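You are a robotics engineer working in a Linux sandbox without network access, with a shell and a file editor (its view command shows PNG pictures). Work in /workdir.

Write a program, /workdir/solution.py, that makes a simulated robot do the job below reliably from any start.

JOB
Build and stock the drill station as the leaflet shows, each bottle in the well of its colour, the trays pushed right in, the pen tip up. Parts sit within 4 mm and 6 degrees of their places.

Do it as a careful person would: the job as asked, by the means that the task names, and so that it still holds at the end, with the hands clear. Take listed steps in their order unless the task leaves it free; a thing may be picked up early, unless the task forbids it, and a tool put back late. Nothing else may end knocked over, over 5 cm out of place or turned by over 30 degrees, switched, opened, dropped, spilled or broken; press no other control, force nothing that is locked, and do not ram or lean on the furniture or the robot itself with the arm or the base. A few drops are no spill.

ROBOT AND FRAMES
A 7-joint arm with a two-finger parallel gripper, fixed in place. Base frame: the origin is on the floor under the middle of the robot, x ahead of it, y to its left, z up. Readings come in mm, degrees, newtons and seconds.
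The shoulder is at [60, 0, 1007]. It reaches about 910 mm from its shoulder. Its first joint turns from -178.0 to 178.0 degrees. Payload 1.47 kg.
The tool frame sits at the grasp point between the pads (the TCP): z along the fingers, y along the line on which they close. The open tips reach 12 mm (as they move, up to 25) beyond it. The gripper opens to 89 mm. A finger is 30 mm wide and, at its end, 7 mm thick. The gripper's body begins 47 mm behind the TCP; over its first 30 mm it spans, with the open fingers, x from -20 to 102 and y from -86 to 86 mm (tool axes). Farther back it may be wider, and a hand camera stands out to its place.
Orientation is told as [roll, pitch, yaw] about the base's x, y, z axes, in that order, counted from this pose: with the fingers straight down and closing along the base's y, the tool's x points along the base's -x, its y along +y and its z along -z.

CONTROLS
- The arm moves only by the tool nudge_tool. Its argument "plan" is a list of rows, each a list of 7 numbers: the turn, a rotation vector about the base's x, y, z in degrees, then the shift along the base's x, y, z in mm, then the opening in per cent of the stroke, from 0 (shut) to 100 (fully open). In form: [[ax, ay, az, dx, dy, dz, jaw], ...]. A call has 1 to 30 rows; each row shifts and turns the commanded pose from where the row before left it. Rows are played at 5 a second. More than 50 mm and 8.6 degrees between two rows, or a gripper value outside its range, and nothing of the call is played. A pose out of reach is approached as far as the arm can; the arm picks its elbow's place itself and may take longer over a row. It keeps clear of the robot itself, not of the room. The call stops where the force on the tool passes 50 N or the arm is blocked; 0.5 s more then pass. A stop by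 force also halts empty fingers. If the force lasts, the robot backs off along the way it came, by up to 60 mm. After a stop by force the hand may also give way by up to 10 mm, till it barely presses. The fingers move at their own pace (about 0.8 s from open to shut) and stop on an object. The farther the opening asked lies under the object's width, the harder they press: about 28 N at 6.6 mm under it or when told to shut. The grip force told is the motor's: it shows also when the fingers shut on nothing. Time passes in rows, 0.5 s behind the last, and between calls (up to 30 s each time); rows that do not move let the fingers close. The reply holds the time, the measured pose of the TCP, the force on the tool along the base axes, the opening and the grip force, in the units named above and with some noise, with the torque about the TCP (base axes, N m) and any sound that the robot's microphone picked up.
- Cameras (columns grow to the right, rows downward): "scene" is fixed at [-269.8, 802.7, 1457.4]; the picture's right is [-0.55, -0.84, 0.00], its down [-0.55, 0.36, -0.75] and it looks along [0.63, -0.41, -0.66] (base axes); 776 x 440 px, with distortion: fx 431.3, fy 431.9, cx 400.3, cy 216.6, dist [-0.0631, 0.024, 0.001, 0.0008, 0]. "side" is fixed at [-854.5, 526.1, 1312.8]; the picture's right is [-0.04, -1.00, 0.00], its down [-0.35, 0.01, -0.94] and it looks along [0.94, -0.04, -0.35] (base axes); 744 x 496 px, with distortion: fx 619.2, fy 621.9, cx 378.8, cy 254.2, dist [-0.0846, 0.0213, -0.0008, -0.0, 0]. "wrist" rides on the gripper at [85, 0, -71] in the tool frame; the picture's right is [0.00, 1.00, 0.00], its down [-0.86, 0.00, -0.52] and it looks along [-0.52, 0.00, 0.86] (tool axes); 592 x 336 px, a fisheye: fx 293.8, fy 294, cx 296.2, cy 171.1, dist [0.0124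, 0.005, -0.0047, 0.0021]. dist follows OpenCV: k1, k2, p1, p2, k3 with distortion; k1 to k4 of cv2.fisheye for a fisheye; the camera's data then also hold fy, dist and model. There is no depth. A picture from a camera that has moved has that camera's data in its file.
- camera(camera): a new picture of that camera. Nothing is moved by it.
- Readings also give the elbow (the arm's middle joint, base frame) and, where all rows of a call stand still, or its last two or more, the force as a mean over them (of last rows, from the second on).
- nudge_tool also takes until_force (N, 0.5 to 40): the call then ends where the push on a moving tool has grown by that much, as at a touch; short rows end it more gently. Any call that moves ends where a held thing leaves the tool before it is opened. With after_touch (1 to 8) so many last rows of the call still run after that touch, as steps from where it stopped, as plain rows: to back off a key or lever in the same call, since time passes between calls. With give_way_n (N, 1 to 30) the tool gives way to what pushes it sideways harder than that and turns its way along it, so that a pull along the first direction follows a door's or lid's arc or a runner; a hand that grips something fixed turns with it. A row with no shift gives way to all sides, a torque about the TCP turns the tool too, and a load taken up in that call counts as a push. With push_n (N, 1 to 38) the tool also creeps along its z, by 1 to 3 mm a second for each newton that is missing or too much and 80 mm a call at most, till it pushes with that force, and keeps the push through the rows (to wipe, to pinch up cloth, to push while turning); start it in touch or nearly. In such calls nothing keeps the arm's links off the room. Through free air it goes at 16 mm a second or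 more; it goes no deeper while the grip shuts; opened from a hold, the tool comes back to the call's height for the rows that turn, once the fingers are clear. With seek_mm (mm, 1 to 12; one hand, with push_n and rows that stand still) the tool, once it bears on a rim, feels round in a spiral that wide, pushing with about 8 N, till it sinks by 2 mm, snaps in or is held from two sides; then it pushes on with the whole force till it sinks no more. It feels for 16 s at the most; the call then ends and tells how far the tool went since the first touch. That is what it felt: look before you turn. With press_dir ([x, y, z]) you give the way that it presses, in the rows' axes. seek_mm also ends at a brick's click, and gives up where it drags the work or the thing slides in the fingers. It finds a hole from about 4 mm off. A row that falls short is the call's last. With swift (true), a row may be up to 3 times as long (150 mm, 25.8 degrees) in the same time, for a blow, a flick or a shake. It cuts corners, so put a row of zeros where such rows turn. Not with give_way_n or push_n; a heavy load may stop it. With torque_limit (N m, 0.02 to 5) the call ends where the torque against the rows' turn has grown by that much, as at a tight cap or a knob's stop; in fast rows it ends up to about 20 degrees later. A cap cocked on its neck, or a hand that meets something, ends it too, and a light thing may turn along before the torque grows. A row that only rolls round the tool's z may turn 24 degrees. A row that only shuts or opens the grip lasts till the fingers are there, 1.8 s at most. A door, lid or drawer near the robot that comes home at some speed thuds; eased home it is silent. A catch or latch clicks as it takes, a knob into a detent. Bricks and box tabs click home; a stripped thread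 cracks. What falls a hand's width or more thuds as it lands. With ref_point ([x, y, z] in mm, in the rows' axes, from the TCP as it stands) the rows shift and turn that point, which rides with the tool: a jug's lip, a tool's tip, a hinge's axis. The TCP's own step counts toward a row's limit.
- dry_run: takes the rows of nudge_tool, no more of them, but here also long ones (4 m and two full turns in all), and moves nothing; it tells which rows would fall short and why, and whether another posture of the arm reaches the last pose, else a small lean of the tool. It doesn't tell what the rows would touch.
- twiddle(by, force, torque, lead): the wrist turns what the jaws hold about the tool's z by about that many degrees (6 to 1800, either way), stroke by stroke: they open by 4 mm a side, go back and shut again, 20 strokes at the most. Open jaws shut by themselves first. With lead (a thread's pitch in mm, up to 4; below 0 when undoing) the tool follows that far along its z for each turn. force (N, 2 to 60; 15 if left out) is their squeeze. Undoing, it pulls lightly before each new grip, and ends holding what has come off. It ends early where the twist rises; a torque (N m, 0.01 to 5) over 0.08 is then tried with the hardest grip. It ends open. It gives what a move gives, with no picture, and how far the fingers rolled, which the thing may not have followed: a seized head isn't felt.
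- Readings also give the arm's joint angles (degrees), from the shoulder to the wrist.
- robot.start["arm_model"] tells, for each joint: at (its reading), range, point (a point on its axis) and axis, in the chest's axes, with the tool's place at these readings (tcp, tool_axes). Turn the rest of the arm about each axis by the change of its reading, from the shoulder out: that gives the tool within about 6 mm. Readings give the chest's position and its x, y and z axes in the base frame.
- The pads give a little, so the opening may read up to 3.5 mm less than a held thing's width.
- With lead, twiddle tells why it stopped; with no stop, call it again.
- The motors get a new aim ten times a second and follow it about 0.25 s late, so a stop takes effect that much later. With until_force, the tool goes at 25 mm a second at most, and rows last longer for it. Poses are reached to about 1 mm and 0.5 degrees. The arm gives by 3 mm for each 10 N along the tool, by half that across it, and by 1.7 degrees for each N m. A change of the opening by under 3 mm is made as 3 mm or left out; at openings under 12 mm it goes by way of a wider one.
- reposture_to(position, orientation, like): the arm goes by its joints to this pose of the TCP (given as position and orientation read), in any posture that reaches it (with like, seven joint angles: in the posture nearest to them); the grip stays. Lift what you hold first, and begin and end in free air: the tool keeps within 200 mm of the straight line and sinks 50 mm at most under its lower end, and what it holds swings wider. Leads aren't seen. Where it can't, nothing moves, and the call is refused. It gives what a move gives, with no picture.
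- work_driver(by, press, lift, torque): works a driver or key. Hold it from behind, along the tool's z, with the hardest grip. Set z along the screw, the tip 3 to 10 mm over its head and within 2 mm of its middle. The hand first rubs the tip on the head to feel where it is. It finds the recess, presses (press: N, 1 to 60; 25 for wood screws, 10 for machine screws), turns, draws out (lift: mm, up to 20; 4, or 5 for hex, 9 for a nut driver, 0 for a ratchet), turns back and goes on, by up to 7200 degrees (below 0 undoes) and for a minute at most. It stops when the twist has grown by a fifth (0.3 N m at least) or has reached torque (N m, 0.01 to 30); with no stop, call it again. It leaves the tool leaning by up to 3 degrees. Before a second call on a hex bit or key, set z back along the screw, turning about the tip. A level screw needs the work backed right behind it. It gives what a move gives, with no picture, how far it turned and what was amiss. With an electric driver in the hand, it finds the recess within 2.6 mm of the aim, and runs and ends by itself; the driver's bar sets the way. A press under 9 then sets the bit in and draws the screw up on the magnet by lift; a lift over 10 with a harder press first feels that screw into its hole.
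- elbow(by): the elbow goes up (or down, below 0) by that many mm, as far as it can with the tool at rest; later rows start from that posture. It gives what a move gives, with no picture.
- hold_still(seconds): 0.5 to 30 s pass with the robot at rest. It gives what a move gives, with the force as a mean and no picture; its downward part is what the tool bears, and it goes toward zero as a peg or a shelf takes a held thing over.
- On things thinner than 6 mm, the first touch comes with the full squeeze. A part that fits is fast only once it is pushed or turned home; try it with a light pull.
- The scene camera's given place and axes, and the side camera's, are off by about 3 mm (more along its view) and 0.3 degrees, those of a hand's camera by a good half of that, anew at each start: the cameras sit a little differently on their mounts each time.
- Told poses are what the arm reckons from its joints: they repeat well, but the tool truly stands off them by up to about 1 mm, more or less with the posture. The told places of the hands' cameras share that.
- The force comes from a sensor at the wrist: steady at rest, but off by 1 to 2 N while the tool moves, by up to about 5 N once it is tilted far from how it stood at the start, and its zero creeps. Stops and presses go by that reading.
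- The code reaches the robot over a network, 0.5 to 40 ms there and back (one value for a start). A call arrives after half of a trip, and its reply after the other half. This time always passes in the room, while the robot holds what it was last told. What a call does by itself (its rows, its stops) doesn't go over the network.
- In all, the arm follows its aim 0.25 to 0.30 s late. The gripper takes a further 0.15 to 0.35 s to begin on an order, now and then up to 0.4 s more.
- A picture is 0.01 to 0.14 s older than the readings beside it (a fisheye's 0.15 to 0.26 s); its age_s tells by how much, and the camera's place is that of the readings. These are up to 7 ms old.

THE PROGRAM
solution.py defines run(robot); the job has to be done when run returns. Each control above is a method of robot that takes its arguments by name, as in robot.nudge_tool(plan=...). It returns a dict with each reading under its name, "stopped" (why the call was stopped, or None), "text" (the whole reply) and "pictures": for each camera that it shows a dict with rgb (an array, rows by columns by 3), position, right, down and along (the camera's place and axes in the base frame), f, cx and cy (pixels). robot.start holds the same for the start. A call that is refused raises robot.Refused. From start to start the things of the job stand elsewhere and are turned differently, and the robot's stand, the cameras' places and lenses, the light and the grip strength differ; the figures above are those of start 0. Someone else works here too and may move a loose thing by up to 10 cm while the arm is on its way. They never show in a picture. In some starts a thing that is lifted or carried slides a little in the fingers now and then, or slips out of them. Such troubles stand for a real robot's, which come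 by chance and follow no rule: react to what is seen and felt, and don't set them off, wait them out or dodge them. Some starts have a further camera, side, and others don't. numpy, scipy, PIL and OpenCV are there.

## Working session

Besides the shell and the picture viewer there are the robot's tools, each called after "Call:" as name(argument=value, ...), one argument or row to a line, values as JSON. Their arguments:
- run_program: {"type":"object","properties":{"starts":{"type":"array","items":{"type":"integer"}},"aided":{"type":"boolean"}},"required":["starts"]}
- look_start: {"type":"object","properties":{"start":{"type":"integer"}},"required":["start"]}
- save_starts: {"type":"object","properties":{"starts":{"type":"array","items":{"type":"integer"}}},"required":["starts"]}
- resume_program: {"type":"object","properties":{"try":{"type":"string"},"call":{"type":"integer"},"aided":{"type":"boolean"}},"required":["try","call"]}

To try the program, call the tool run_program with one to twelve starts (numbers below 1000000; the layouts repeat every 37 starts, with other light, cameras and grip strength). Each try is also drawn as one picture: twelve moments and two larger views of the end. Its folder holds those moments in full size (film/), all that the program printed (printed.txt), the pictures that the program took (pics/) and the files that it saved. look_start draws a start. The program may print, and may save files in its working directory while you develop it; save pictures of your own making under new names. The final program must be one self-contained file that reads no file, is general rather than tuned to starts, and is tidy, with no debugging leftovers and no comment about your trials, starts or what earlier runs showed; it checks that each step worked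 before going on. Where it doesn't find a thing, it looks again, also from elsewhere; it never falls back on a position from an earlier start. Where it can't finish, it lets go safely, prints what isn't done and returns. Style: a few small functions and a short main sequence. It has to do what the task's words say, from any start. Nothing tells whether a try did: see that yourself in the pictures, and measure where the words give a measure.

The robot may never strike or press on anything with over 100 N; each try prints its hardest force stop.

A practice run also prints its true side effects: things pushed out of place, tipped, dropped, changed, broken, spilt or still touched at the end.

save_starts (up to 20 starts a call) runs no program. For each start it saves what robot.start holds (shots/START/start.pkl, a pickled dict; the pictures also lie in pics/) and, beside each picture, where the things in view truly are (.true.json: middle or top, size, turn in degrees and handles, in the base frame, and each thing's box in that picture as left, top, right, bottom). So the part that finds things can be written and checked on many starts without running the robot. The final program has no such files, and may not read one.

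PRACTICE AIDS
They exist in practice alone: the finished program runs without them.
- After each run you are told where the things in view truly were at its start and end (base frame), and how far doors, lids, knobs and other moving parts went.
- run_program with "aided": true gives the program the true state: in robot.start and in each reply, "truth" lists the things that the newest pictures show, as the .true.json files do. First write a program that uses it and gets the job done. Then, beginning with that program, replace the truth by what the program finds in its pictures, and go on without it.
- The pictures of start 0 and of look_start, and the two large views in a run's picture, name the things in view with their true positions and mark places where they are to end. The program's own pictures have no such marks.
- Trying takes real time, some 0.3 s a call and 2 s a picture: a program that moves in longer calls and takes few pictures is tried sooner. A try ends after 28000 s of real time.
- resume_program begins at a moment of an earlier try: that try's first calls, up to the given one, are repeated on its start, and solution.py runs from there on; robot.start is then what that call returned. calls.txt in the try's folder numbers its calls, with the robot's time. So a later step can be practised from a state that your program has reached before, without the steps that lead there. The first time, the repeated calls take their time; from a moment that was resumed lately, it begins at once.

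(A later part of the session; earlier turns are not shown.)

```bash
cd /workdir; ls; wc src/*; cat src/a_geo.py src/b_parts.py
```

```text
all_truth.txt
build.py
cal0.npy
col1.py
dev.py
ed.py
leaflets.pkl
lg.sh
m1.py
m2.py
m3.py
meas.py
pics
r.py
resume.py
runs
shots
skipb.py
solution.py
src
start0
t1.py
t10.py
t11.py
t12.py
t13.py
t14.py
t15.py
t16.py
t17.py
t18.py
t19.py
t2.py
t20.py
t21.py
t22.py
t23.py
t24.py
t25.py
t3.py
t4.py
t5.py
t6.py
t7.py
t8.py
t9.py
util.py
v
x1.py
x2.py
xlib.py
  153   754  5682 src/a_geo.py
  151   988  7463 src/b_parts.py
  262  1838 14389 src/c_see.py
  152   952  8103 src/d_arm.py
  194  1265 10063 src/e_bench.py
  148   936  7022 src/f_plan.py
  187   939  8085 src/g_job.py
  101   657  5376 src/z_debug.py
 1348  8329 66183 total
"""Builds and stocks the drill station.

Lengths are in mm, angles in degrees, forces in newtons; a pose is a 4x4 matrix.
Every part is a handful of convex solids. The same model serves to find the part
in the pictures, to measure how it sits in the fingers and to keep the hand clear of it.
"""
import time
from dataclasses import dataclass, field
from functools import lru_cache
from itertools import chain, product

import cv2
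import numpy as np
from numpy.linalg import inv, norm
from scipy.spatial import ConvexHull
from scipy.spatial.transform import Rotation


class Setback(Exception):
    """A step did not work out."""


class Barred(Setback):
    """The arm cannot go that way."""


# ---------------------------------------------------------------- geometry

def shift(x=0.0, y=0.0, z=0.0):
    pose = np.eye(4)
    pose[:3, 3] = x, y, z
    return pose


def turn(x=0.0, y=0.0, z=0.0):
    """The pose for a rotation vector."""
    pose = np.eye(4)
    pose[:3, :3] = cv2.Rodrigues(np.radians([x, y, z], dtype=float))[0]
    return pose


def twist(step):
    return shift(*step[:3]) @ turn(*step[3:])


def carry(pose, points):
    return points @ pose[:3, :3].T + pose[:3, 3]


def unit(vectors):
    return vectors / (norm(vectors, axis=-1, keepdims=True) + 1e-12)


def difference(start, end):
    """The shift and the rotation vector that lead from one pose to another."""
    rotation = Rotation.from_matrix(end[:3, :3] @ start[:3, :3].T)
    return end[:3, 3] - start[:3, 3], rotation.as_rotvec(degrees=True)


def angle(a, b):
    return np.degrees(np.arccos(np.clip(unit(a) @ unit(b), -1, 1)))


class Solid:
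    """A convex piece of a thing, with points strung along its edges."""

    def __init__(self, corners, colour=None, plain=1.0):
        corners = np.array(corners, float)
        hull = ConvexHull(corners)
        self.colour, self.corners = colour, corners
        self.plain = plain      # how plainly its edges show; clear plastic hardly does
        self.centre = (corners.min(0) + corners.max(0)) / 2
        self.radius = norm(corners - self.centre, axis=1).max()
        self.planes = np.unique(hull.equations.round(5), axis=0)
        rows = []
        for face, corner in np.ndindex(hull.neighbors.shape):
            other = hull.neighbors[face, corner]
            planes = hull.equations[[face, other]]
            a, b = corners[np.delete(hull.simplices[face], corner)]
            if other > face and planes[0, :3] @ planes[1, :3] < 0.9999 and norm(b - a) > 0.5:
                count = int(np.clip(norm(b - a) / 3, 1, 40))
                for share in (np.arange(count) + 0.5) / count:
                    rows.append(np.r_[a + share * (b - a), unit(b - a), planes.ravel()])
        self.points, self.tangents, *self.faces = np.split(np.array(rows), [3, 6, 10], axis=1)
        self.probes = np.vstack([self.points, corners, corners.mean(0)])

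    def showing(self, eye, up):
        """Which edge points the eye sees plainly: the rim of the lit top, and the outline."""
        facing = np.array([face @ np.r_[eye, 1] > 0 for face in self.faces])
        rising = np.array([face[:, :3] @ up for face in self.faces])
        rim = (facing & (rising > 0.8) & (rising[::-1] < 0.6)).any(0)
        rays = self.points - eye
        wall = np.ptp(self.corners @ up) * abs(unit(np.cross(rays, self.tangents)) @ up) / norm(rays, axis=1)
        return rim | (facing[0] != facing[1]) & ((rising.min(0) > -0.8) | (wall > 0.02))

    def gap(self, points):
        """How near the nearest of the points comes; below zero inside."""
        return (points @ self.planes[:, :3].T + self.planes[:, 3]).max(1).min()

    def crossing(self, eye, points):
        """Where the rays enter the solid (1 is at the point); inf where they miss."""
        rate = (points - eye) @ self.planes[:, :3].T + 1e-9
        at = -(self.planes @ np.r_[eye, 1] + 0.3) / rate
        enter = np.where(rate < 0, at, 0).max(1)
        return np.where(enter < np.where(rate > 0, at, np.inf).min(1), enter, np.inf)


def prism(outline, zs, colour=None):
    return Solid([(x, y, z) for x, y in outline for z in zs], colour)


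def box(xs, ys, zs, colour=None):
    return prism(product(xs, ys), zs, colour)


def circle(radius, x=0.0, y=0.0):
    count = 24 if radius > 8 else 12
    turns = np.arange(count) * 2 * np.pi / count
    return np.c_[x + radius * np.cos(turns), y + radius * np.sin(turns)]


def turned(profile, colour=None, plain=1.0):
    """A round solid from pairs of radius and height."""
    return Solid([(x, y, z) for radius, z in profile for x, y in circle(radius)], colour, plain)


def span(width, middle=0.0):
    return middle - width / 2, middle + width / 2


def film(z):
    """The heights of a marking that lies on a face at z."""
    return z - 0.01, z


def clearance(these, those):
    """The least gap between two lists of (solid, pose), 30 at the most."""
    if not these or not those:
        return 30.0
    centres = [np.array([carry(pose, solid.centre) for solid, pose in group]) for group in (these, those)]
    radii = [np.array([solid.radius for solid, _ in group]) for group in (these, those)]
    apart = norm(centres[0][:, None] - centres[1], axis=2) - radii[0][:, None] - radii[1]
    least = 30.0
    for i, j in zip(*np.unravel_index(np.argsort(apart, axis=None), apart.shape)):
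        if apart[i, j] >= least or least < 0:
            break
        (a, pose_a), (b, pose_b) = these[i], those[j]
        a_in_b = inv(pose_b) @ pose_a
        if b.gap(carry(a_in_b, a.centre)[None]) - a.radius < least:
            least = min(least, b.gap(carry(a_in_b, a.probes)), a.gap(carry(inv(a_in_b), b.probes)))
    return least


# ---------------------------------------------------------------- the kit
# The station's frame lies in the middle of the base's top face: x runs along
# the base, y from the open front of the tower to its back.

BASE_HEIGHT, MAT, WELL_DEPTH, TAB = 22.0, 6.0, 16.0, 13.0
WELLS = {"red": (-121, 2), "orange": (-76, 2), "yellow": (76, 2), "green": (121, 2),
         "teal": (-121, -43), "blue": (-76, -43), "purple": (76, -43), "pink": (121, -43)}
TOWER_Y, SIDE_X, BACK_Y, TOWER_HEIGHT = -8.0, 33.0, 45.0, 93.5
RAIL_TOPS = {"blue": 10.0, "pink": 31.0, "yellow": 52.0, "teal": 73.0}
PEN_HOLE = (98, 44)
DOWN = np.diag([-1.0, 1.0, -1.0, 1.0])      # the tool's pose at zero orientation


@dataclass(eq=False)
class Grip:
    tool: np.ndarray    # the tool's pose in the part's frame
    width: float
    cost: float = 0.0


@dataclass(eq=False)
class Part:
    name: str
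    solids: list                                # its main body comes first
    rests: list                                 # the ways it can stand or lie on the table
    marks: list = field(default_factory=list)   # holes and rims: seen, but no obstacle
    period: int = 360                           # it looks the same after this turn about its z; 0 if round
    grips: list = field(default_factory=list)
    slots: tuple = ()                           # where along the rack it may stand
    pose: np.ndarray = None                     # None while it is not known
    last_seen: np.ndarray = None                # the point near which it was lost

    def lose(self, near=None):
        self.pose, self.last_seen = None, carry(self.pose, self.middle) if near is None else near

    @property
    def corners(self):
        return np.vstack([piece.corners for piece in self.solids + self.marks])

    @property
    def middle(self):
        return (self.corners.min(0) + self.corners.max(0)) / 2

    def end_for_end(self, pose):
        centre = carry(pose, self.solids[0].centre if self.period else self.middle)
        return shift(*centre) @ turn(z=180) @ shift(*-centre) @ pose

    def placed(self, pose=None):
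        return [(solid, self.pose if pose is None else pose) for solid in self.solids]


def tip_reach(opening):
    """How far the finger tips stand beyond the TCP."""
    return np.sqrt(55 ** 2 - (opening / 2 - 9.035) ** 2) - 30.04


def pinches(frame, width, tilt, depth=0.0, aside=0.0, cost=0.0):
    """Grips that close along the frame's y, tilted about it, with the camera on either side.

    The tips reach depth beyond the frame's origin and stand aside along their own edge.
    """
    fingers = frame @ turn(y=tilt) @ shift(aside, 0, tip_reach(width) - depth)
    return [Grip(fingers @ turn(z=spin) @ DOWN, width, cost) for spin in (0, 180)]


def all_round(z, width, tilt, **how):
    return [grip for spin in range(0, 360 if tilt else 180, 15)
            for grip in pinches(shift(z=z) @ turn(z=spin), width, tilt, **how)]


def sine(degrees):
    return abs(np.sin(np.radians(degrees)))


def base_part():
    marks = [prism(circle(19.1, *at), film(0), colour) for colour, at in WELLS.items()]
    marks += [prism(circle(14.3, *at), film(0)) for at in WELLS.values()]
    marks += [box(span(8.3, x), span(70.5, TOWER_Y), film(0)) for x in (-SIDE_X, SIDE_X)]
    marks += [box(span(40.5), span(6.35, BACK_Y), film(0)), prism(circle(4.6, *PEN_HOLE), film(0))]
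    return Part("base", [box(span(286), span(130), (-BASE_HEIGHT, 0))], [shift(z=BASE_HEIGHT)], marks)


def rack_part():
    return Part("rack", [box(span(230), span(90), (MAT - BASE_HEIGHT, 0), "wood")], [shift(z=BASE_HEIGHT)], period=180)


def leaflet_part():
    sheet = Solid(carry(turn(x=-29), box(span(420), (0, 2), (0, 297)).corners), "white")
    stand = Solid(np.vstack([sheet.corners, sheet.corners * (1, 1, 0)]) + (0, 1, 0), plain=0)
    return Part("leaflet", [sheet, stand], [shift(z=8)])


def bottle_part(colour):
    solids = [turned([(11.8, 1.5), (11.8, 35)], colour, plain=0.25), turned([(14.3, 38.3), (14.3, 50.7)], colour)]
    glass = turned([(13.3, 0), (13.3, 38.3)], plain=0.15)
    grips = [grip for tilt, z, depth in ((0, 36, 0), (15, 36, 0), (30, 36, 0), (45, 36, 0), (55, 37, 3), (70, 38, 6),
                                         (90, 40, 6), (110, 46, 5), (130, 50, 1))
             for grip in all_round(z, 28.6, tilt, depth=depth)]
    grips += [grip for spin in range(0, 360, 15) for aside in (-6, 0, 6)
              for grip in pinches(shift(z=25.4) @ turn(z=spin) @ turn(x=90), 50.7, 0, 2, aside, cost=3)]
    return Part(colour + " bottle", solids, [shift(z=MAT - 1), shift(z=14) @ turn(y=90)], [glass], 0, grips)


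def side_part(name):
    solids = [box(span(8), span(96), (0, TOWER_HEIGHT), "wood"),
              box(span(8), span(49.6), (TOWER_HEIGHT, TOWER_HEIGHT + 8), "wood"),
              box(span(8), span(70), (-TAB, 0), "wood")]
    solids += [box((4, 10), span(96), (top - 2.5, top), "dark") for top in RAIL_TOPS.values()]
    grips = [grip for tilt in range(-40, 41, 10) for grip in pinches(shift(z=78 + 15 * sine(tilt)) @ turn(z=90), 8, tilt)]
    return Part(name, solids, [shift(z=BASE_HEIGHT)], grips=grips, slots=(30, 90))


def back_part():
    solids = [box(span(56), span(6), (0, 92), "wood"), box(span(40), span(6), (-TAB, 0), "wood")]
    grips = [grip for tilt in range(-40, 41, 10) for grip in pinches(shift(z=77 + 10 * sine(tilt)), 6, tilt)]
    return Part("back", solids, [shift(z=BASE_HEIGHT)], period=180, grips=grips, slots=(40,))


def roof_part():
    solids = [box(span(94), span(100), (0, 8), "wood"), turned([(22, 8), (22, 20)])]
    marks = [box(span(9.4, x), span(51.6), film(8)) for x in (-SIDE_X, SIDE_X)] + [prism(circle(17.4), film(20))]
    grips = all_round(10.5, 44, 0) + all_round(13, 44, 20, aside=-7, cost=1)
    return Part("roof", solids, [shift(z=MAT)], marks, 180, grips)


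def tray_part(colour):
    """Its frame lies under the middle of its far end."""
    outer, inner = ([(side * x, y) for x, y in half for side in (-1, 1)] for half in (
        [(28, -96), (28, -4.7), (23.3, 0)], [(25, -93), (25, -6), (22, -3)]))
    solids = [prism(outer, (0, 11.7), colour), box(span(13.8), (-120, -96), (0, 11), colour)]
    grips = [grip for tilt, y in ((0, -128), (15, -127), (25, -121), (32, -118), (40, -117))
             for grip in pinches(shift(0, y, 1.5) @ turn(z=-90), 13.8, tilt, aside=-15)]
    grips += [grip for tilt in (-15, -30) for grip in pinches(shift(0, -99, 1.5) @ turn(z=-90), 13.8, tilt, aside=15)]
    grips += [grip for tilt in (-25, 0, 25) for grip in pinches(shift(0, -52, 7) @ turn(z=90), 56, tilt, aside=-tilt / 4, cost=1)]
    return Part(colour + " tray", solids, [shift(z=MAT - 1)], [prism(inner, film(11.7))], grips=grips)


def pen_part():
    solids = [turned([(5.1, 37), (6.6, 40.3), (6.6, 66.5), (5.1, 73)], "dark"), turned([(4.6, -10.5), (4.6, 37)], "orange"),
              turned([(5.1, 73), (1.4, 90.5)], "orange"), turned([(0.9, 90.5), (0.9, 98)])]
    grips = [grip for tilt in (0, 15, 30, 45) for grip in all_round(46, 13.4, tilt)]
    return Part("pen", solids, [shift(z=BASE_HEIGHT)], period=0, grips=grips, slots=(100,))


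def pot_part():
    grips = all_round(15, 32.4, 0) + all_round(17, 32.4, 20, aside=-8, cost=1)
    grips += [grip for tilt in (0, 20, 40) for grip in all_round(12, 32.4, tilt, cost=1)]
    return Part("wax pot", [turned([(16.2, 0), (16.2, 23.7)])], [shift(z=MAT - 1)],
                [prism(circle(11.9), film(23.7), "wax")], 0, grips)
```

```bash
cd /workdir; cat src/c_see.py src/d_arm.py
```

```text
# ---------------------------------------------------------------- seeing

# hue, how far it may stray, least and most saturation
COLOURS = {"red": (0, 9, 0.4, 1), "orange": (23, 7, 0.5, 1), "yellow": (52, 14, 0.42, 1), "green": (128, 20, 0.2, 1),
           "teal": (177, 18, 0.15, 1), "blue": (227, 18, 0.22, 1), "purple": (280, 20, 0.2, 1),
           "pink": (339, 20, 0.17, 0.56), "wood": (36, 12, 0.2, 1), "wax": (6, 11, 0.3, 1)}


class View:
    """One picture with its camera."""

    def __init__(self, picture, hand=()):
        self.lens, self.hand = picture, list(hand)
        self.rgb = cv2.GaussianBlur(picture["rgb"].astype(np.float32), (0, 0), 0.7)
        self.tones = 150 * np.log(self.rgb + 50)     # edges in the shade count as much as those in the light
        self.told = shift(*picture["position"])
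        self.told[:3, :3] = np.transpose([picture[axis] for axis in ("right", "down", "along")])
        self.correct(np.eye(4), np.ones(3))

    def correct(self, mount, balance):
        """Takes in how the camera truly sits on its mount, and its colour cast."""
        self.pose, self.balance, self.likeness = self.told @ mount, balance, {}

    def project(self, points, pose=None):
        x, y, z = np.moveaxis(carry(inv(self.pose if pose is None else pose), points), -1, 0)
        k, radius = self.lens["dist"], np.hypot(x, y) + 1e-9
        if self.lens["model"] == "fisheye":
            off = np.arctan2(radius, z)
            scale = off * np.polyval([*k[::-1], 1], off ** 2) / radius
        else:
            z = np.maximum(z, radius / 2)
            scale = np.polyval([k[4], k[1], k[0], 1], (radius / z) ** 2) / z
        return np.stack([self.lens["f"] * x * scale + self.lens["cx"],
                         self.lens["fy"] * y * scale + self.lens["cy"]], -1)

    def contains(self, pixels):
        margin = np.minimum(pixels, np.array(self.rgb.shape[1::-1]) - 1 - pixels)
        return (margin.min(-1) > 3) & (margin.sum(-1) > 30)

    def colour(self, name):
        """How well each pixel has the colour, from 0 to 1."""
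        if name not in self.likeness:
            hue, saturation, value = cv2.split(cv2.cvtColor(self.rgb * np.float32(self.balance), cv2.COLOR_RGB2HSV))
            if name == "dark":
                match = np.clip((95 - value) / 30, 0, 1)
            elif name == "white":
                match = np.clip((value - 110) / 40, 0, 1) * np.clip((0.25 - saturation) / 0.1, 0, 1)
            else:
                middle, stray, least, most = COLOURS[name]
                stray = stray * np.clip(60 / (value + 1), 1, 2.5)       # hues are unsure in the shade
                match = (np.clip(2.5 - 2 * abs((hue - middle + 180) % 360 - 180) / stray, 0, 1)
                         * np.clip(np.minimum(saturation - least, most - saturation) / 0.1 + 0.5, 0, 1))
            self.likeness[name] = match
        return self.likeness[name]


def sample(image, pixels):
    pixels = np.float32(pixels)
    return cv2.remap(image, pixels[..., 0], pixels[..., 1], cv2.INTER_LINEAR, borderMode=cv2.BORDER_REPLICATE)


def hidden(eye, points, solids):
    """Which points have one of the (solid, pose) between them and the eye."""
    rays, found = unit(points - eye), np.zeros(len(points), bool)
    for solid, pose in solids:
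        near = norm(np.cross(rays, carry(pose, solid.centre) - eye), axis=1) < solid.radius
        if near.any():
            into = inv(pose)
            found[near] |= solid.crossing(carry(into, eye), carry(into, points[near])) < 1
    return found


def outline(part, pose, eye):
    """Points on the outlines that the part shows to the eye: place, tangent and which piece."""
    eye, pieces = carry(inv(pose), eye), part.solids + part.marks
    rows = []
    for index, piece in enumerate(pieces):
        chosen = piece.showing(eye, pose[2, :3]) & (piece.plain > 0)
        points, tangents = piece.points[chosen], piece.tangents[chosen]
        shown = np.ones(len(points), bool)
        for solid in part.solids:
            merges = solid is not piece and solid.colour and (solid.colour, solid.plain) == (piece.colour, piece.plain)
            shown &= solid.crossing(eye, points) >= (np.inf if merges else 1)
        rows.append(np.c_[points, tangents, np.full(len(points), index)][shown])
    rows = np.vstack(rows)
    return rows[:, :3], rows[:, 3:6], rows[:, 6].astype(int)


class Trace:
    """A part's outline in one view, matched to the edges found within reach (pixels) of it."""

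    def __init__(self, view, part, pose, scene, reach):
        eye, self.view, self.pieces = view.pose[:3, 3], view, part.solids + part.marks
        points, tangents, index = outline(part, pose, eye)
        pixels = view.project(carry(pose, points))
        keep = view.contains(pixels)
        keep[keep] = ~hidden(eye, carry(pose, points[keep]), view.hand + scene)
        self.points, self.index, self.pixels = points[keep], index[keep], pixels[keep]
        along = unit(view.project(carry(pose, self.points + 0.1 * tangents[keep])) - self.pixels)
        centres = view.project(carry(pose, np.array([piece.centre for piece in self.pieces])))
        across = along[:, ::-1] * [-1, 1]
        self.outward = across * np.sign(((self.pixels - centres[self.index]) * across).sum(1, keepdims=True))
        self.grain = np.maximum(0.6 * view.lens["f"] / norm(carry(pose, self.points) - eye, axis=1), 1)
        self.plain = np.array([piece.plain for piece in self.pieces])[self.index]
        self.offset, self.strength = self.search(along, reach) if keep.any() else (np.zeros(0),) * 2
        self.weight = self.strength * self.plain

    def search(self, along, reach):
        steps = np.arange(-reach - 1, reach + 1.1, 0.5)
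        outward, along = (way[:, None] * self.grain[:, None, None] for way in (self.outward, along))
        line = self.pixels[:, None] + steps[:, None] * outward
        left, right = (sample(self.view.tones, line + side * along) for side in (-0.7, 0.7))
        across = norm((left + right)[:, 2:] - (left + right)[:, :-2], axis=2) / 2
        askew = norm(left - right, axis=2)[:, 1:-1] / 1.4
        before, middle, after = across[:, :-2], across[:, 1:-1], across[:, 2:]
        peak = (middle >= before) & (middle > after) & (middle > 3) & (askew[:, 1:-1] < 0.6 * middle)
        merit = peak * np.sqrt(middle) * np.exp(-0.5 * (steps[2:-2] / reach) ** 2)
        best = np.arange(len(merit)), merit.argmax(1)
        bend = np.minimum(before[best] - 2 * middle[best] + after[best], -1e-6)
        fine = np.clip((before[best] - after[best]) / bend / 4, -0.25, 0.25)
        return steps[2:-2][best[1]] + fine, peak[best] * np.minimum(middle[best] / 10, 1)

    def errors(self, pose, camera=None):
        moved = self.view.project(carry(pose, self.points), camera) - self.pixels
        return (moved * self.outward).sum(1) / self.grain - self.offset

    def support(self):
        """For each point, from 0 to 1: an edge lies right there, with the right colour inside."""
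        support = np.sqrt(self.strength) * np.clip(2 - abs(self.offset) / 0.7, 0, 1)
        inside = (self.pixels - 1.8 * self.grain[:, None] * self.outward)[None]
        for index in set(self.index):
            if self.pieces[index].colour:
                match = sample(self.view.colour(self.pieces[index].colour), inside)[0]
                support = np.where(self.index == index, support * (0.2 + 0.8 * match), support)
        return support


def robust_step(errors, weight, values, spread, scale):
    """One robust least-squares step on values that are expected within spread of zero."""
    now = errors(values)
    slopes = np.transpose([(errors(values + 0.01 * step) - now) / 0.01 for step in np.eye(len(values))])
    prior, change = (2 / np.array(spread)) ** 2, np.zeros(len(values))
    for _ in range(6):
        trust = weight / (1 + ((now + slopes @ change) / scale) ** 2)
        change = -np.linalg.solve(slopes.T @ (trust[:, None] * slopes) + np.diag(prior),
                                  slopes.T @ (trust * now) + prior * values)
    return values + change


def fit(part, guess, views, scene, spread, pivot=None, reaches=(5, 3, 2, 1.5)):
    """Draws the part's outline onto the pictures' edges; returns the pose and how well it agrees.

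    spread tells how far it may shift along and turn about the pivot's axes.
    """
    pivot = shift(*carry(guess, part.middle)) if pivot is None else pivot
    relative, values = inv(pivot) @ guess, np.zeros(6)

    def errors(step):
        pose = pivot @ twist(step) @ relative
        return np.concatenate([trace.errors(pose) for trace in traces])

    for reach in reaches:
        traces = [Trace(view, part, pivot @ twist(values) @ relative, scene, reach) for view in views]
        weight = np.concatenate([trace.weight for trace in traces])
        values = robust_step(errors, weight, values, spread, reach / 4)
    pose = pivot @ twist(values) @ relative
    return pose, agreement(part, pose, views, scene)


def settle(part, guess, views, scene, spread, margin, reaches=(5, 3, 2, 1.5)):
    """Fits a part at rest: level, unless it agrees better by a margin when it is let lie askew."""
    level = fit(part, guess, views, scene, (*spread, 0.01, 0.01, 15), reaches=reaches)
    askew = fit(part, level[0], views, scene, (10, 10, 10, 15, 15, 15), reaches=reaches)
    return askew if askew[1] > level[1] + margin and 3 < angle(askew[0][2, :3], level[0][2, :3]) < 25 else level


def agreement(part, pose, views, scene):
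    traces = [Trace(view, part, pose, scene, 1.5) for view in views]
    return sum(trace.support() @ trace.plain for trace in traces) / max(sum(trace.plain.sum() for trace in traces), 20)


def evidence(views, points, colours):
    """Edge directions (as doubled angles) and colours that the views show on a level grid."""
    edges, seen = np.zeros(points.shape[:2], np.complex64), np.zeros(points.shape[:2], np.float32)
    tints = {colour: np.zeros_like(seen) for colour in colours}
    for view in views:
        pixels, eye = view.project(points), view.pose[:3, 3]
        coarse = points[::4, ::4]
        covered = hidden(eye, coarse.reshape(-1, 3), view.hand).reshape(coarse.shape[:2])
        covered = cv2.resize(np.float32(covered), seen.shape[::-1]) > 0
        weight = np.float32((view.contains(pixels) & ~covered) * unit(eye - points)[..., 2].clip(0) ** 2)
        image = cv2.GaussianBlur(sample(view.rgb, pixels), (0, 0), 0.6)
        slope = (cv2.Sobel(image, -1, 1, 0) + 1j * cv2.Sobel(image, -1, 0, 1)) / 8
        edges += weight * (slope ** 2).sum(2) / ((abs(slope) ** 2).sum(2) + 60)
        for colour in colours:
            tints[colour] += weight * sample(view.colour(colour), pixels)
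        seen += weight
    return edges / (seen + 0.3), {colour: tint / (seen + 0.3) for colour, tint in tints.items()}


def candidates(part, rest, views, area, size, cell):
    """Poses of a resting part within a level area (its frame and half sizes), the likeliest first."""
    pieces, rest = part.solids + part.marks, shift(*-carry(rest, part.middle)[:2]) @ rest
    points, tangents, index = outline(part, rest, np.array([0, 0, 1e5]))
    every = slice(None, None, 1 + len(points) // 120)
    points, tangents, index = carry(rest, points[every]), tangents[every] @ rest[:3, :3].T, index[every]
    places, normals = points[:, :2] @ [1, 1j], tangents[:, :2] @ [1j, -1]
    inward = carry(rest, np.array([pieces[i].centre for i in index]))[:, :2] @ [1, 1j] - places
    normals = -normals * np.sign((normals * inward.conj()).real)
    rim = int(abs(places).max() / cell) + 4
    xs, ys = (cell * np.arange(-int(half / cell) - rim, int(half / cell) + rim + 1) for half in size)
    levels = points[:, 2].max() - 4 * cell * np.round((points[:, 2].max() - points[:, 2]) / (4 * cell))
    colours = {piece.colour for piece in pieces} - {None, "wood", "dark"}
    maps = {z: evidence(views, carry(area, np.dstack(np.broadcast_arrays(xs, ys[:, None], z))), colours)
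            for z in set(levels)}

    def window(image, at):
        column, row = rim + round(at.real / cell), rim + round(at.imag / cell)
        return image[row:row + len(ys) - 2 * rim, column:column + len(xs) - 2 * rim]

    period = part.period if rest[2, 2] > 0.9 else 360
    best = heading = np.zeros((len(ys) - 2 * rim, len(xs) - 2 * rim), np.float32)
    for yaw in np.arange(0, max(period, 1), np.degrees(1.6 / rim)):
        spin, score = np.exp(1j * np.radians(yaw)), np.zeros_like(best)
        for at, normal, z, i in zip(places * spin, normals * spin, levels, index):
            edges, tints = maps[z]
            score += (window(edges, at) * np.complex64(normal.conj() ** 2)).real
            if pieces[i].colour in tints:
                tint = tints[pieces[i].colour]
                score += window(tint, at - 1.5 * cell * normal) - 0.7 * window(tint, at + 2.5 * cell * normal)
        heading, best = np.where(score > best, yaw, heading), np.maximum(score, best)
    rows, columns = np.nonzero((best == cv2.dilate(best, np.ones((5, 5)))) & (best > 0))
    order = np.argsort(-best[rows, columns])[:40]
    return [area @ shift(xs[rim + c], ys[rim + r]) @ turn(z=heading[r, c]) @ rest
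            for r, c in zip(rows[order], columns[order])]


def calibrate(base, views):
    """Measures the hand camera's seat and colour cast, and the base's pose, from views of the base."""
    start, values = base.pose, np.zeros(12)

    def errors(step):
        pose, mount = start @ twist(step[:6]), twist(step[6:])
        return np.concatenate([trace.errors(pose, trace.view.told @ mount) for trace in traces])

    for reach in (6, 4, 3, 2, 2, 1.5):
        traces = [Trace(view, base, base.pose, [], reach) for view in views]
        weight = np.concatenate([trace.weight for trace in traces])
        values = robust_step(errors, weight, values, [30, 30, 30, 0.01, 0.01, 30] + [3] * 3 + [0.17] * 3, reach / 4)
        base.pose = start @ twist(values[:6])
        for view in views:
            view.correct(twist(values[6:]), np.ones(3))
    return twist(values[6:]), colour_cast(base, views)


def colour_cast(base, views):
    """The gains that turn the base's plain middle grey."""
    spots = carry(base.pose, np.c_[circle(18, 0, TOWER_Y), np.zeros(24)])
    grey = np.mean([sample(view.rgb, view.project(spots)[None])[0] for view in views], (0, 1))
    return grey.mean() / grey


# ---------------------------------------------------------------- the arm

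STROKE = 89.0
CAMERA = np.array([85.0, 0.0, -71.0])
GAZE = unit(np.array([-0.4, 0.0, 0.92]))    # the middle of what the fingers leave free of the picture
LINK = box(span(96), span(96), span(96))
MARGINS = (9, 9, 9, 2, 9, 9, 9)             # how far each joint is to keep from the ends of its range


@lru_cache(maxsize=None)
def hand_solids(opening):
    """The fingers (six solids), the gripper's body, the camera and the wrist in the tool frame."""
    pad, tip = opening / 2, tip_reach(opening)
    profiles = [[(0, 0), (7, 0), (7, -10), (0, -10)], [(0, -10), (7, -10), (13, -16), (13, -36), (0, -36)],
                [(0, -36), (14, -36), (48, -62), (48, -76), (0, -76)]]
    fingers = [Solid([(x, side * (pad + y), tip + z) for y, z in profile for x in span(30)])
               for profile in profiles for side in (-1, 1)]
    body = Solid([(x * half, y, z) for half, z in ((25, -44), (40, -100), (43, -250))
                  for x, y in product((-1, 1), span(100))])
    camera = Solid(carry(shift(96, 0, -82) @ turn(y=-31), box(span(44), span(46), span(44)).corners))
    return fingers + [body, box((-60, -30), span(40), (-125, -73)), box((24, 90), span(36), (-105, -60)), camera]


def hand_at(tool, opening):
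    return [(solid, tool) for solid in hand_solids(round(min(max(opening, 0), STROKE)))]


class Arm:
    """The robot's controls, its last readings and its kinematics."""

    def __init__(self, robot):
        model, chest = robot.start["arm_model"], np.array(robot.start["chest position"])
        self.robot, self.jaw = robot, STROKE
        self.zero, self.limits = np.array(model["at"]), np.array(model["range"])
        self.pivots, self.axes = np.array(model["point"]) + chest, unit(np.array(model["axis"]))
        self.end = shift(*(model["tcp"] + chest))
        self.end[:3, :3] = Rotation.from_matrix(np.transpose(model["tool_axes"])).as_matrix()
        self.shoulder = self.pivots[1]
        self.note(robot.start)

    def note(self, reply, aim=None):
        """Takes in a reply; aim is the pose that the call was to end at."""
        self.tool = shift(*reply["position"])
        self.tool[:3, :3] = Rotation.from_euler("xyz", reply["orientation"], degrees=True).as_matrix() @ DOWN[:3, :3]
        self.joints, self.opening = np.array(reply["joint angles"]), reply["gripper_width"]
        self.force, stopped = np.array(reply["force"]), reply.get("stopped")
        arrived = aim is not None and not stopped and norm(aim[:3, 3] - self.tool[:3, 3]) < 2.5
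        self.aim = aim if arrived else self.tool
        return stopped

    def forward(self, joints):
        """The tool's pose, and a point on each joint's axis and its direction."""
        moved, pivots, axes = np.eye(4), [], []
        for pivot, axis, degrees in zip(self.pivots, self.axes, joints - self.zero):
            pivots.append(carry(moved, pivot))
            axes.append(moved[:3, :3] @ axis)
            link = turn(*axis * degrees)
            link[:3, 3] = pivot - link[:3, :3] @ pivot
            moved = moved @ link
        return moved @ self.end, np.array(pivots), np.array(axes)

    def bearing(self, point):
        return np.degrees(np.arctan2(*(point - self.shoulder)[1::-1]))

    def roll(self, tool):
        """About where the last joint stands at this pose when the elbow is up."""
        upright = turn(z=-self.bearing(tool[:3, 3])) @ tool
        return -np.degrees(np.arctan2(upright[1, 0] + upright[0, 1], upright[0, 0] - upright[1, 1]))

    def postures(self, tool):
        """First guesses for solve: the elbow up with the wrist straight, or flipped over either way."""
        roll = self.roll(tool)
        wrists = [(0, 55, roll)] + [(flip, -30, (roll - flip + 180) % 360 - 180) for flip in (140, -140)]
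        wrists += [(0, 55, -np.sign(roll) * 170)] * bool(abs(roll) > 160)
        return [np.array([self.bearing(tool[:3, 3]), 15, 0, 110, *wrist]) for wrist in wrists]

    def within_reach(self, tool):
        return norm(carry(tool, np.array([0, 0, -247])) - self.shoulder) < 715

    def follow(self, tools, joints):
        """The postures in which the arm passes through these poses, or None."""
        track = [joints]
        for tool in tools:
            track.append(self.solve(tool, track[-1]))
            if track[-1] is None:
                return None
        return track[1:]

    def solve(self, tool, joints):
        """Joint angles for a pose near the given ones, well within the arm's ranges and reach, or None."""
        low, high = self.limits.T
        for count in range(40):
            now, pivots, axes = self.forward(joints)
            offset, rotation = difference(now, tool)
            error = np.r_[offset / 300, np.radians(rotation)]
            slopes = np.vstack([np.cross(axes, now[:3, 3] - pivots).T / 300, axes.T])
            relief = np.radians(np.clip(joints, low + 32, high - 32) - joints) * (count < 25)
            step = relief + slopes.T @ np.linalg.solve(slopes @ slopes.T + 1e-4 * np.eye(6), error - slopes @ relief)
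            if abs(error).max() < 1e-3 and abs(step).max() < 0.01:
                if abs(joints[0] - self.bearing(pivots[5])) > 90:       # the same posture with the shoulder turned round
                    joints = np.r_[joints[0] % 360 - 180, -joints[1], joints[2] % 360 - 180, joints[3:]]
                easy = norm(pivots[5] - self.shoulder) < 640 and pivots[3, 2] > self.shoulder[2]
                return joints if easy and (np.minimum(joints - low, high - joints) > MARGINS).all() else None
            joints = joints + np.degrees(step) * min(1, 0.4 / abs(step).max())
        return None

    def strain(self, joints):
        """A cost that grows as the arm nears the ends of its ranges and of its reach."""
        slack = np.minimum(joints - self.limits[:, 0], self.limits[:, 1] - joints)
        reach = norm(self.forward(joints)[1][5] - self.shoulder)
        return np.clip(45 - slack, 0, None).sum() / 10 + max(reach - 590, 0) / 10 + abs(joints[4]) / 100

    def links(self, joints):
        pivots = self.forward(joints)[1]
        return [(LINK, shift(*(pivots[5] + share * (pivots[3] - pivots[5])))) for share in (0, 0.3)]

    def swing(self, joints, tool=None):
        """Goes by the joints to a posture."""
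        tool = self.forward(joints)[0] if tool is None else tool
        orientation = Rotation.from_matrix((tool @ DOWN)[:3, :3]).as_euler("xyz", degrees=True)
        try:
            return self.note(self.robot.reposture_to(position=tool[:3, 3].tolist(), orientation=orientation.tolist(),
                                                     like=joints.tolist()), tool)
        except self.robot.Refused as refusal:
            raise Barred(f"a move was refused: {refusal}") from None

    def rows(self, count, offset=(0, 0, 0), rotation=(0, 0, 0)):
        return [[*np.divide(rotation, count).tolist(), *np.divide(offset, count).tolist(), 100 * self.jaw / STROKE]] * count

    def glide(self, tool, stride=25.0, **options):
        """Goes straight to a pose, stride mm a row; tells why it stopped short, if it did."""
        offset, rotation = difference(self.aim, tool)
        count = int(max(norm(offset) / stride, norm(rotation) / 6)) + 1
        count = min(count, 30)
        return self.note(self.robot.nudge_tool(plan=self.rows(count, offset, rotation), **options), tool)

    def trim(self):
        """Works off what the joints fall short of the aim."""
        for _ in range(3):
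            offset, rotation = difference(self.tool, self.aim)
            if norm(offset) > 0.7:
                self.note(self.robot.nudge_tool(plan=self.rows(1, 0.7 * offset, 0.5 * rotation)), self.aim)

    def feel(self, way, force, width):
        """Presses along a way and feels round for a hole."""
        return self.note(self.robot.nudge_tool(plan=self.rows(3), push_n=force, seek_mm=width, press_dir=way.tolist()))

    def grip(self, opening):
        self.jaw = min(opening, STROKE)
        self.note(self.robot.nudge_tool(plan=self.rows(1)), self.aim)
```

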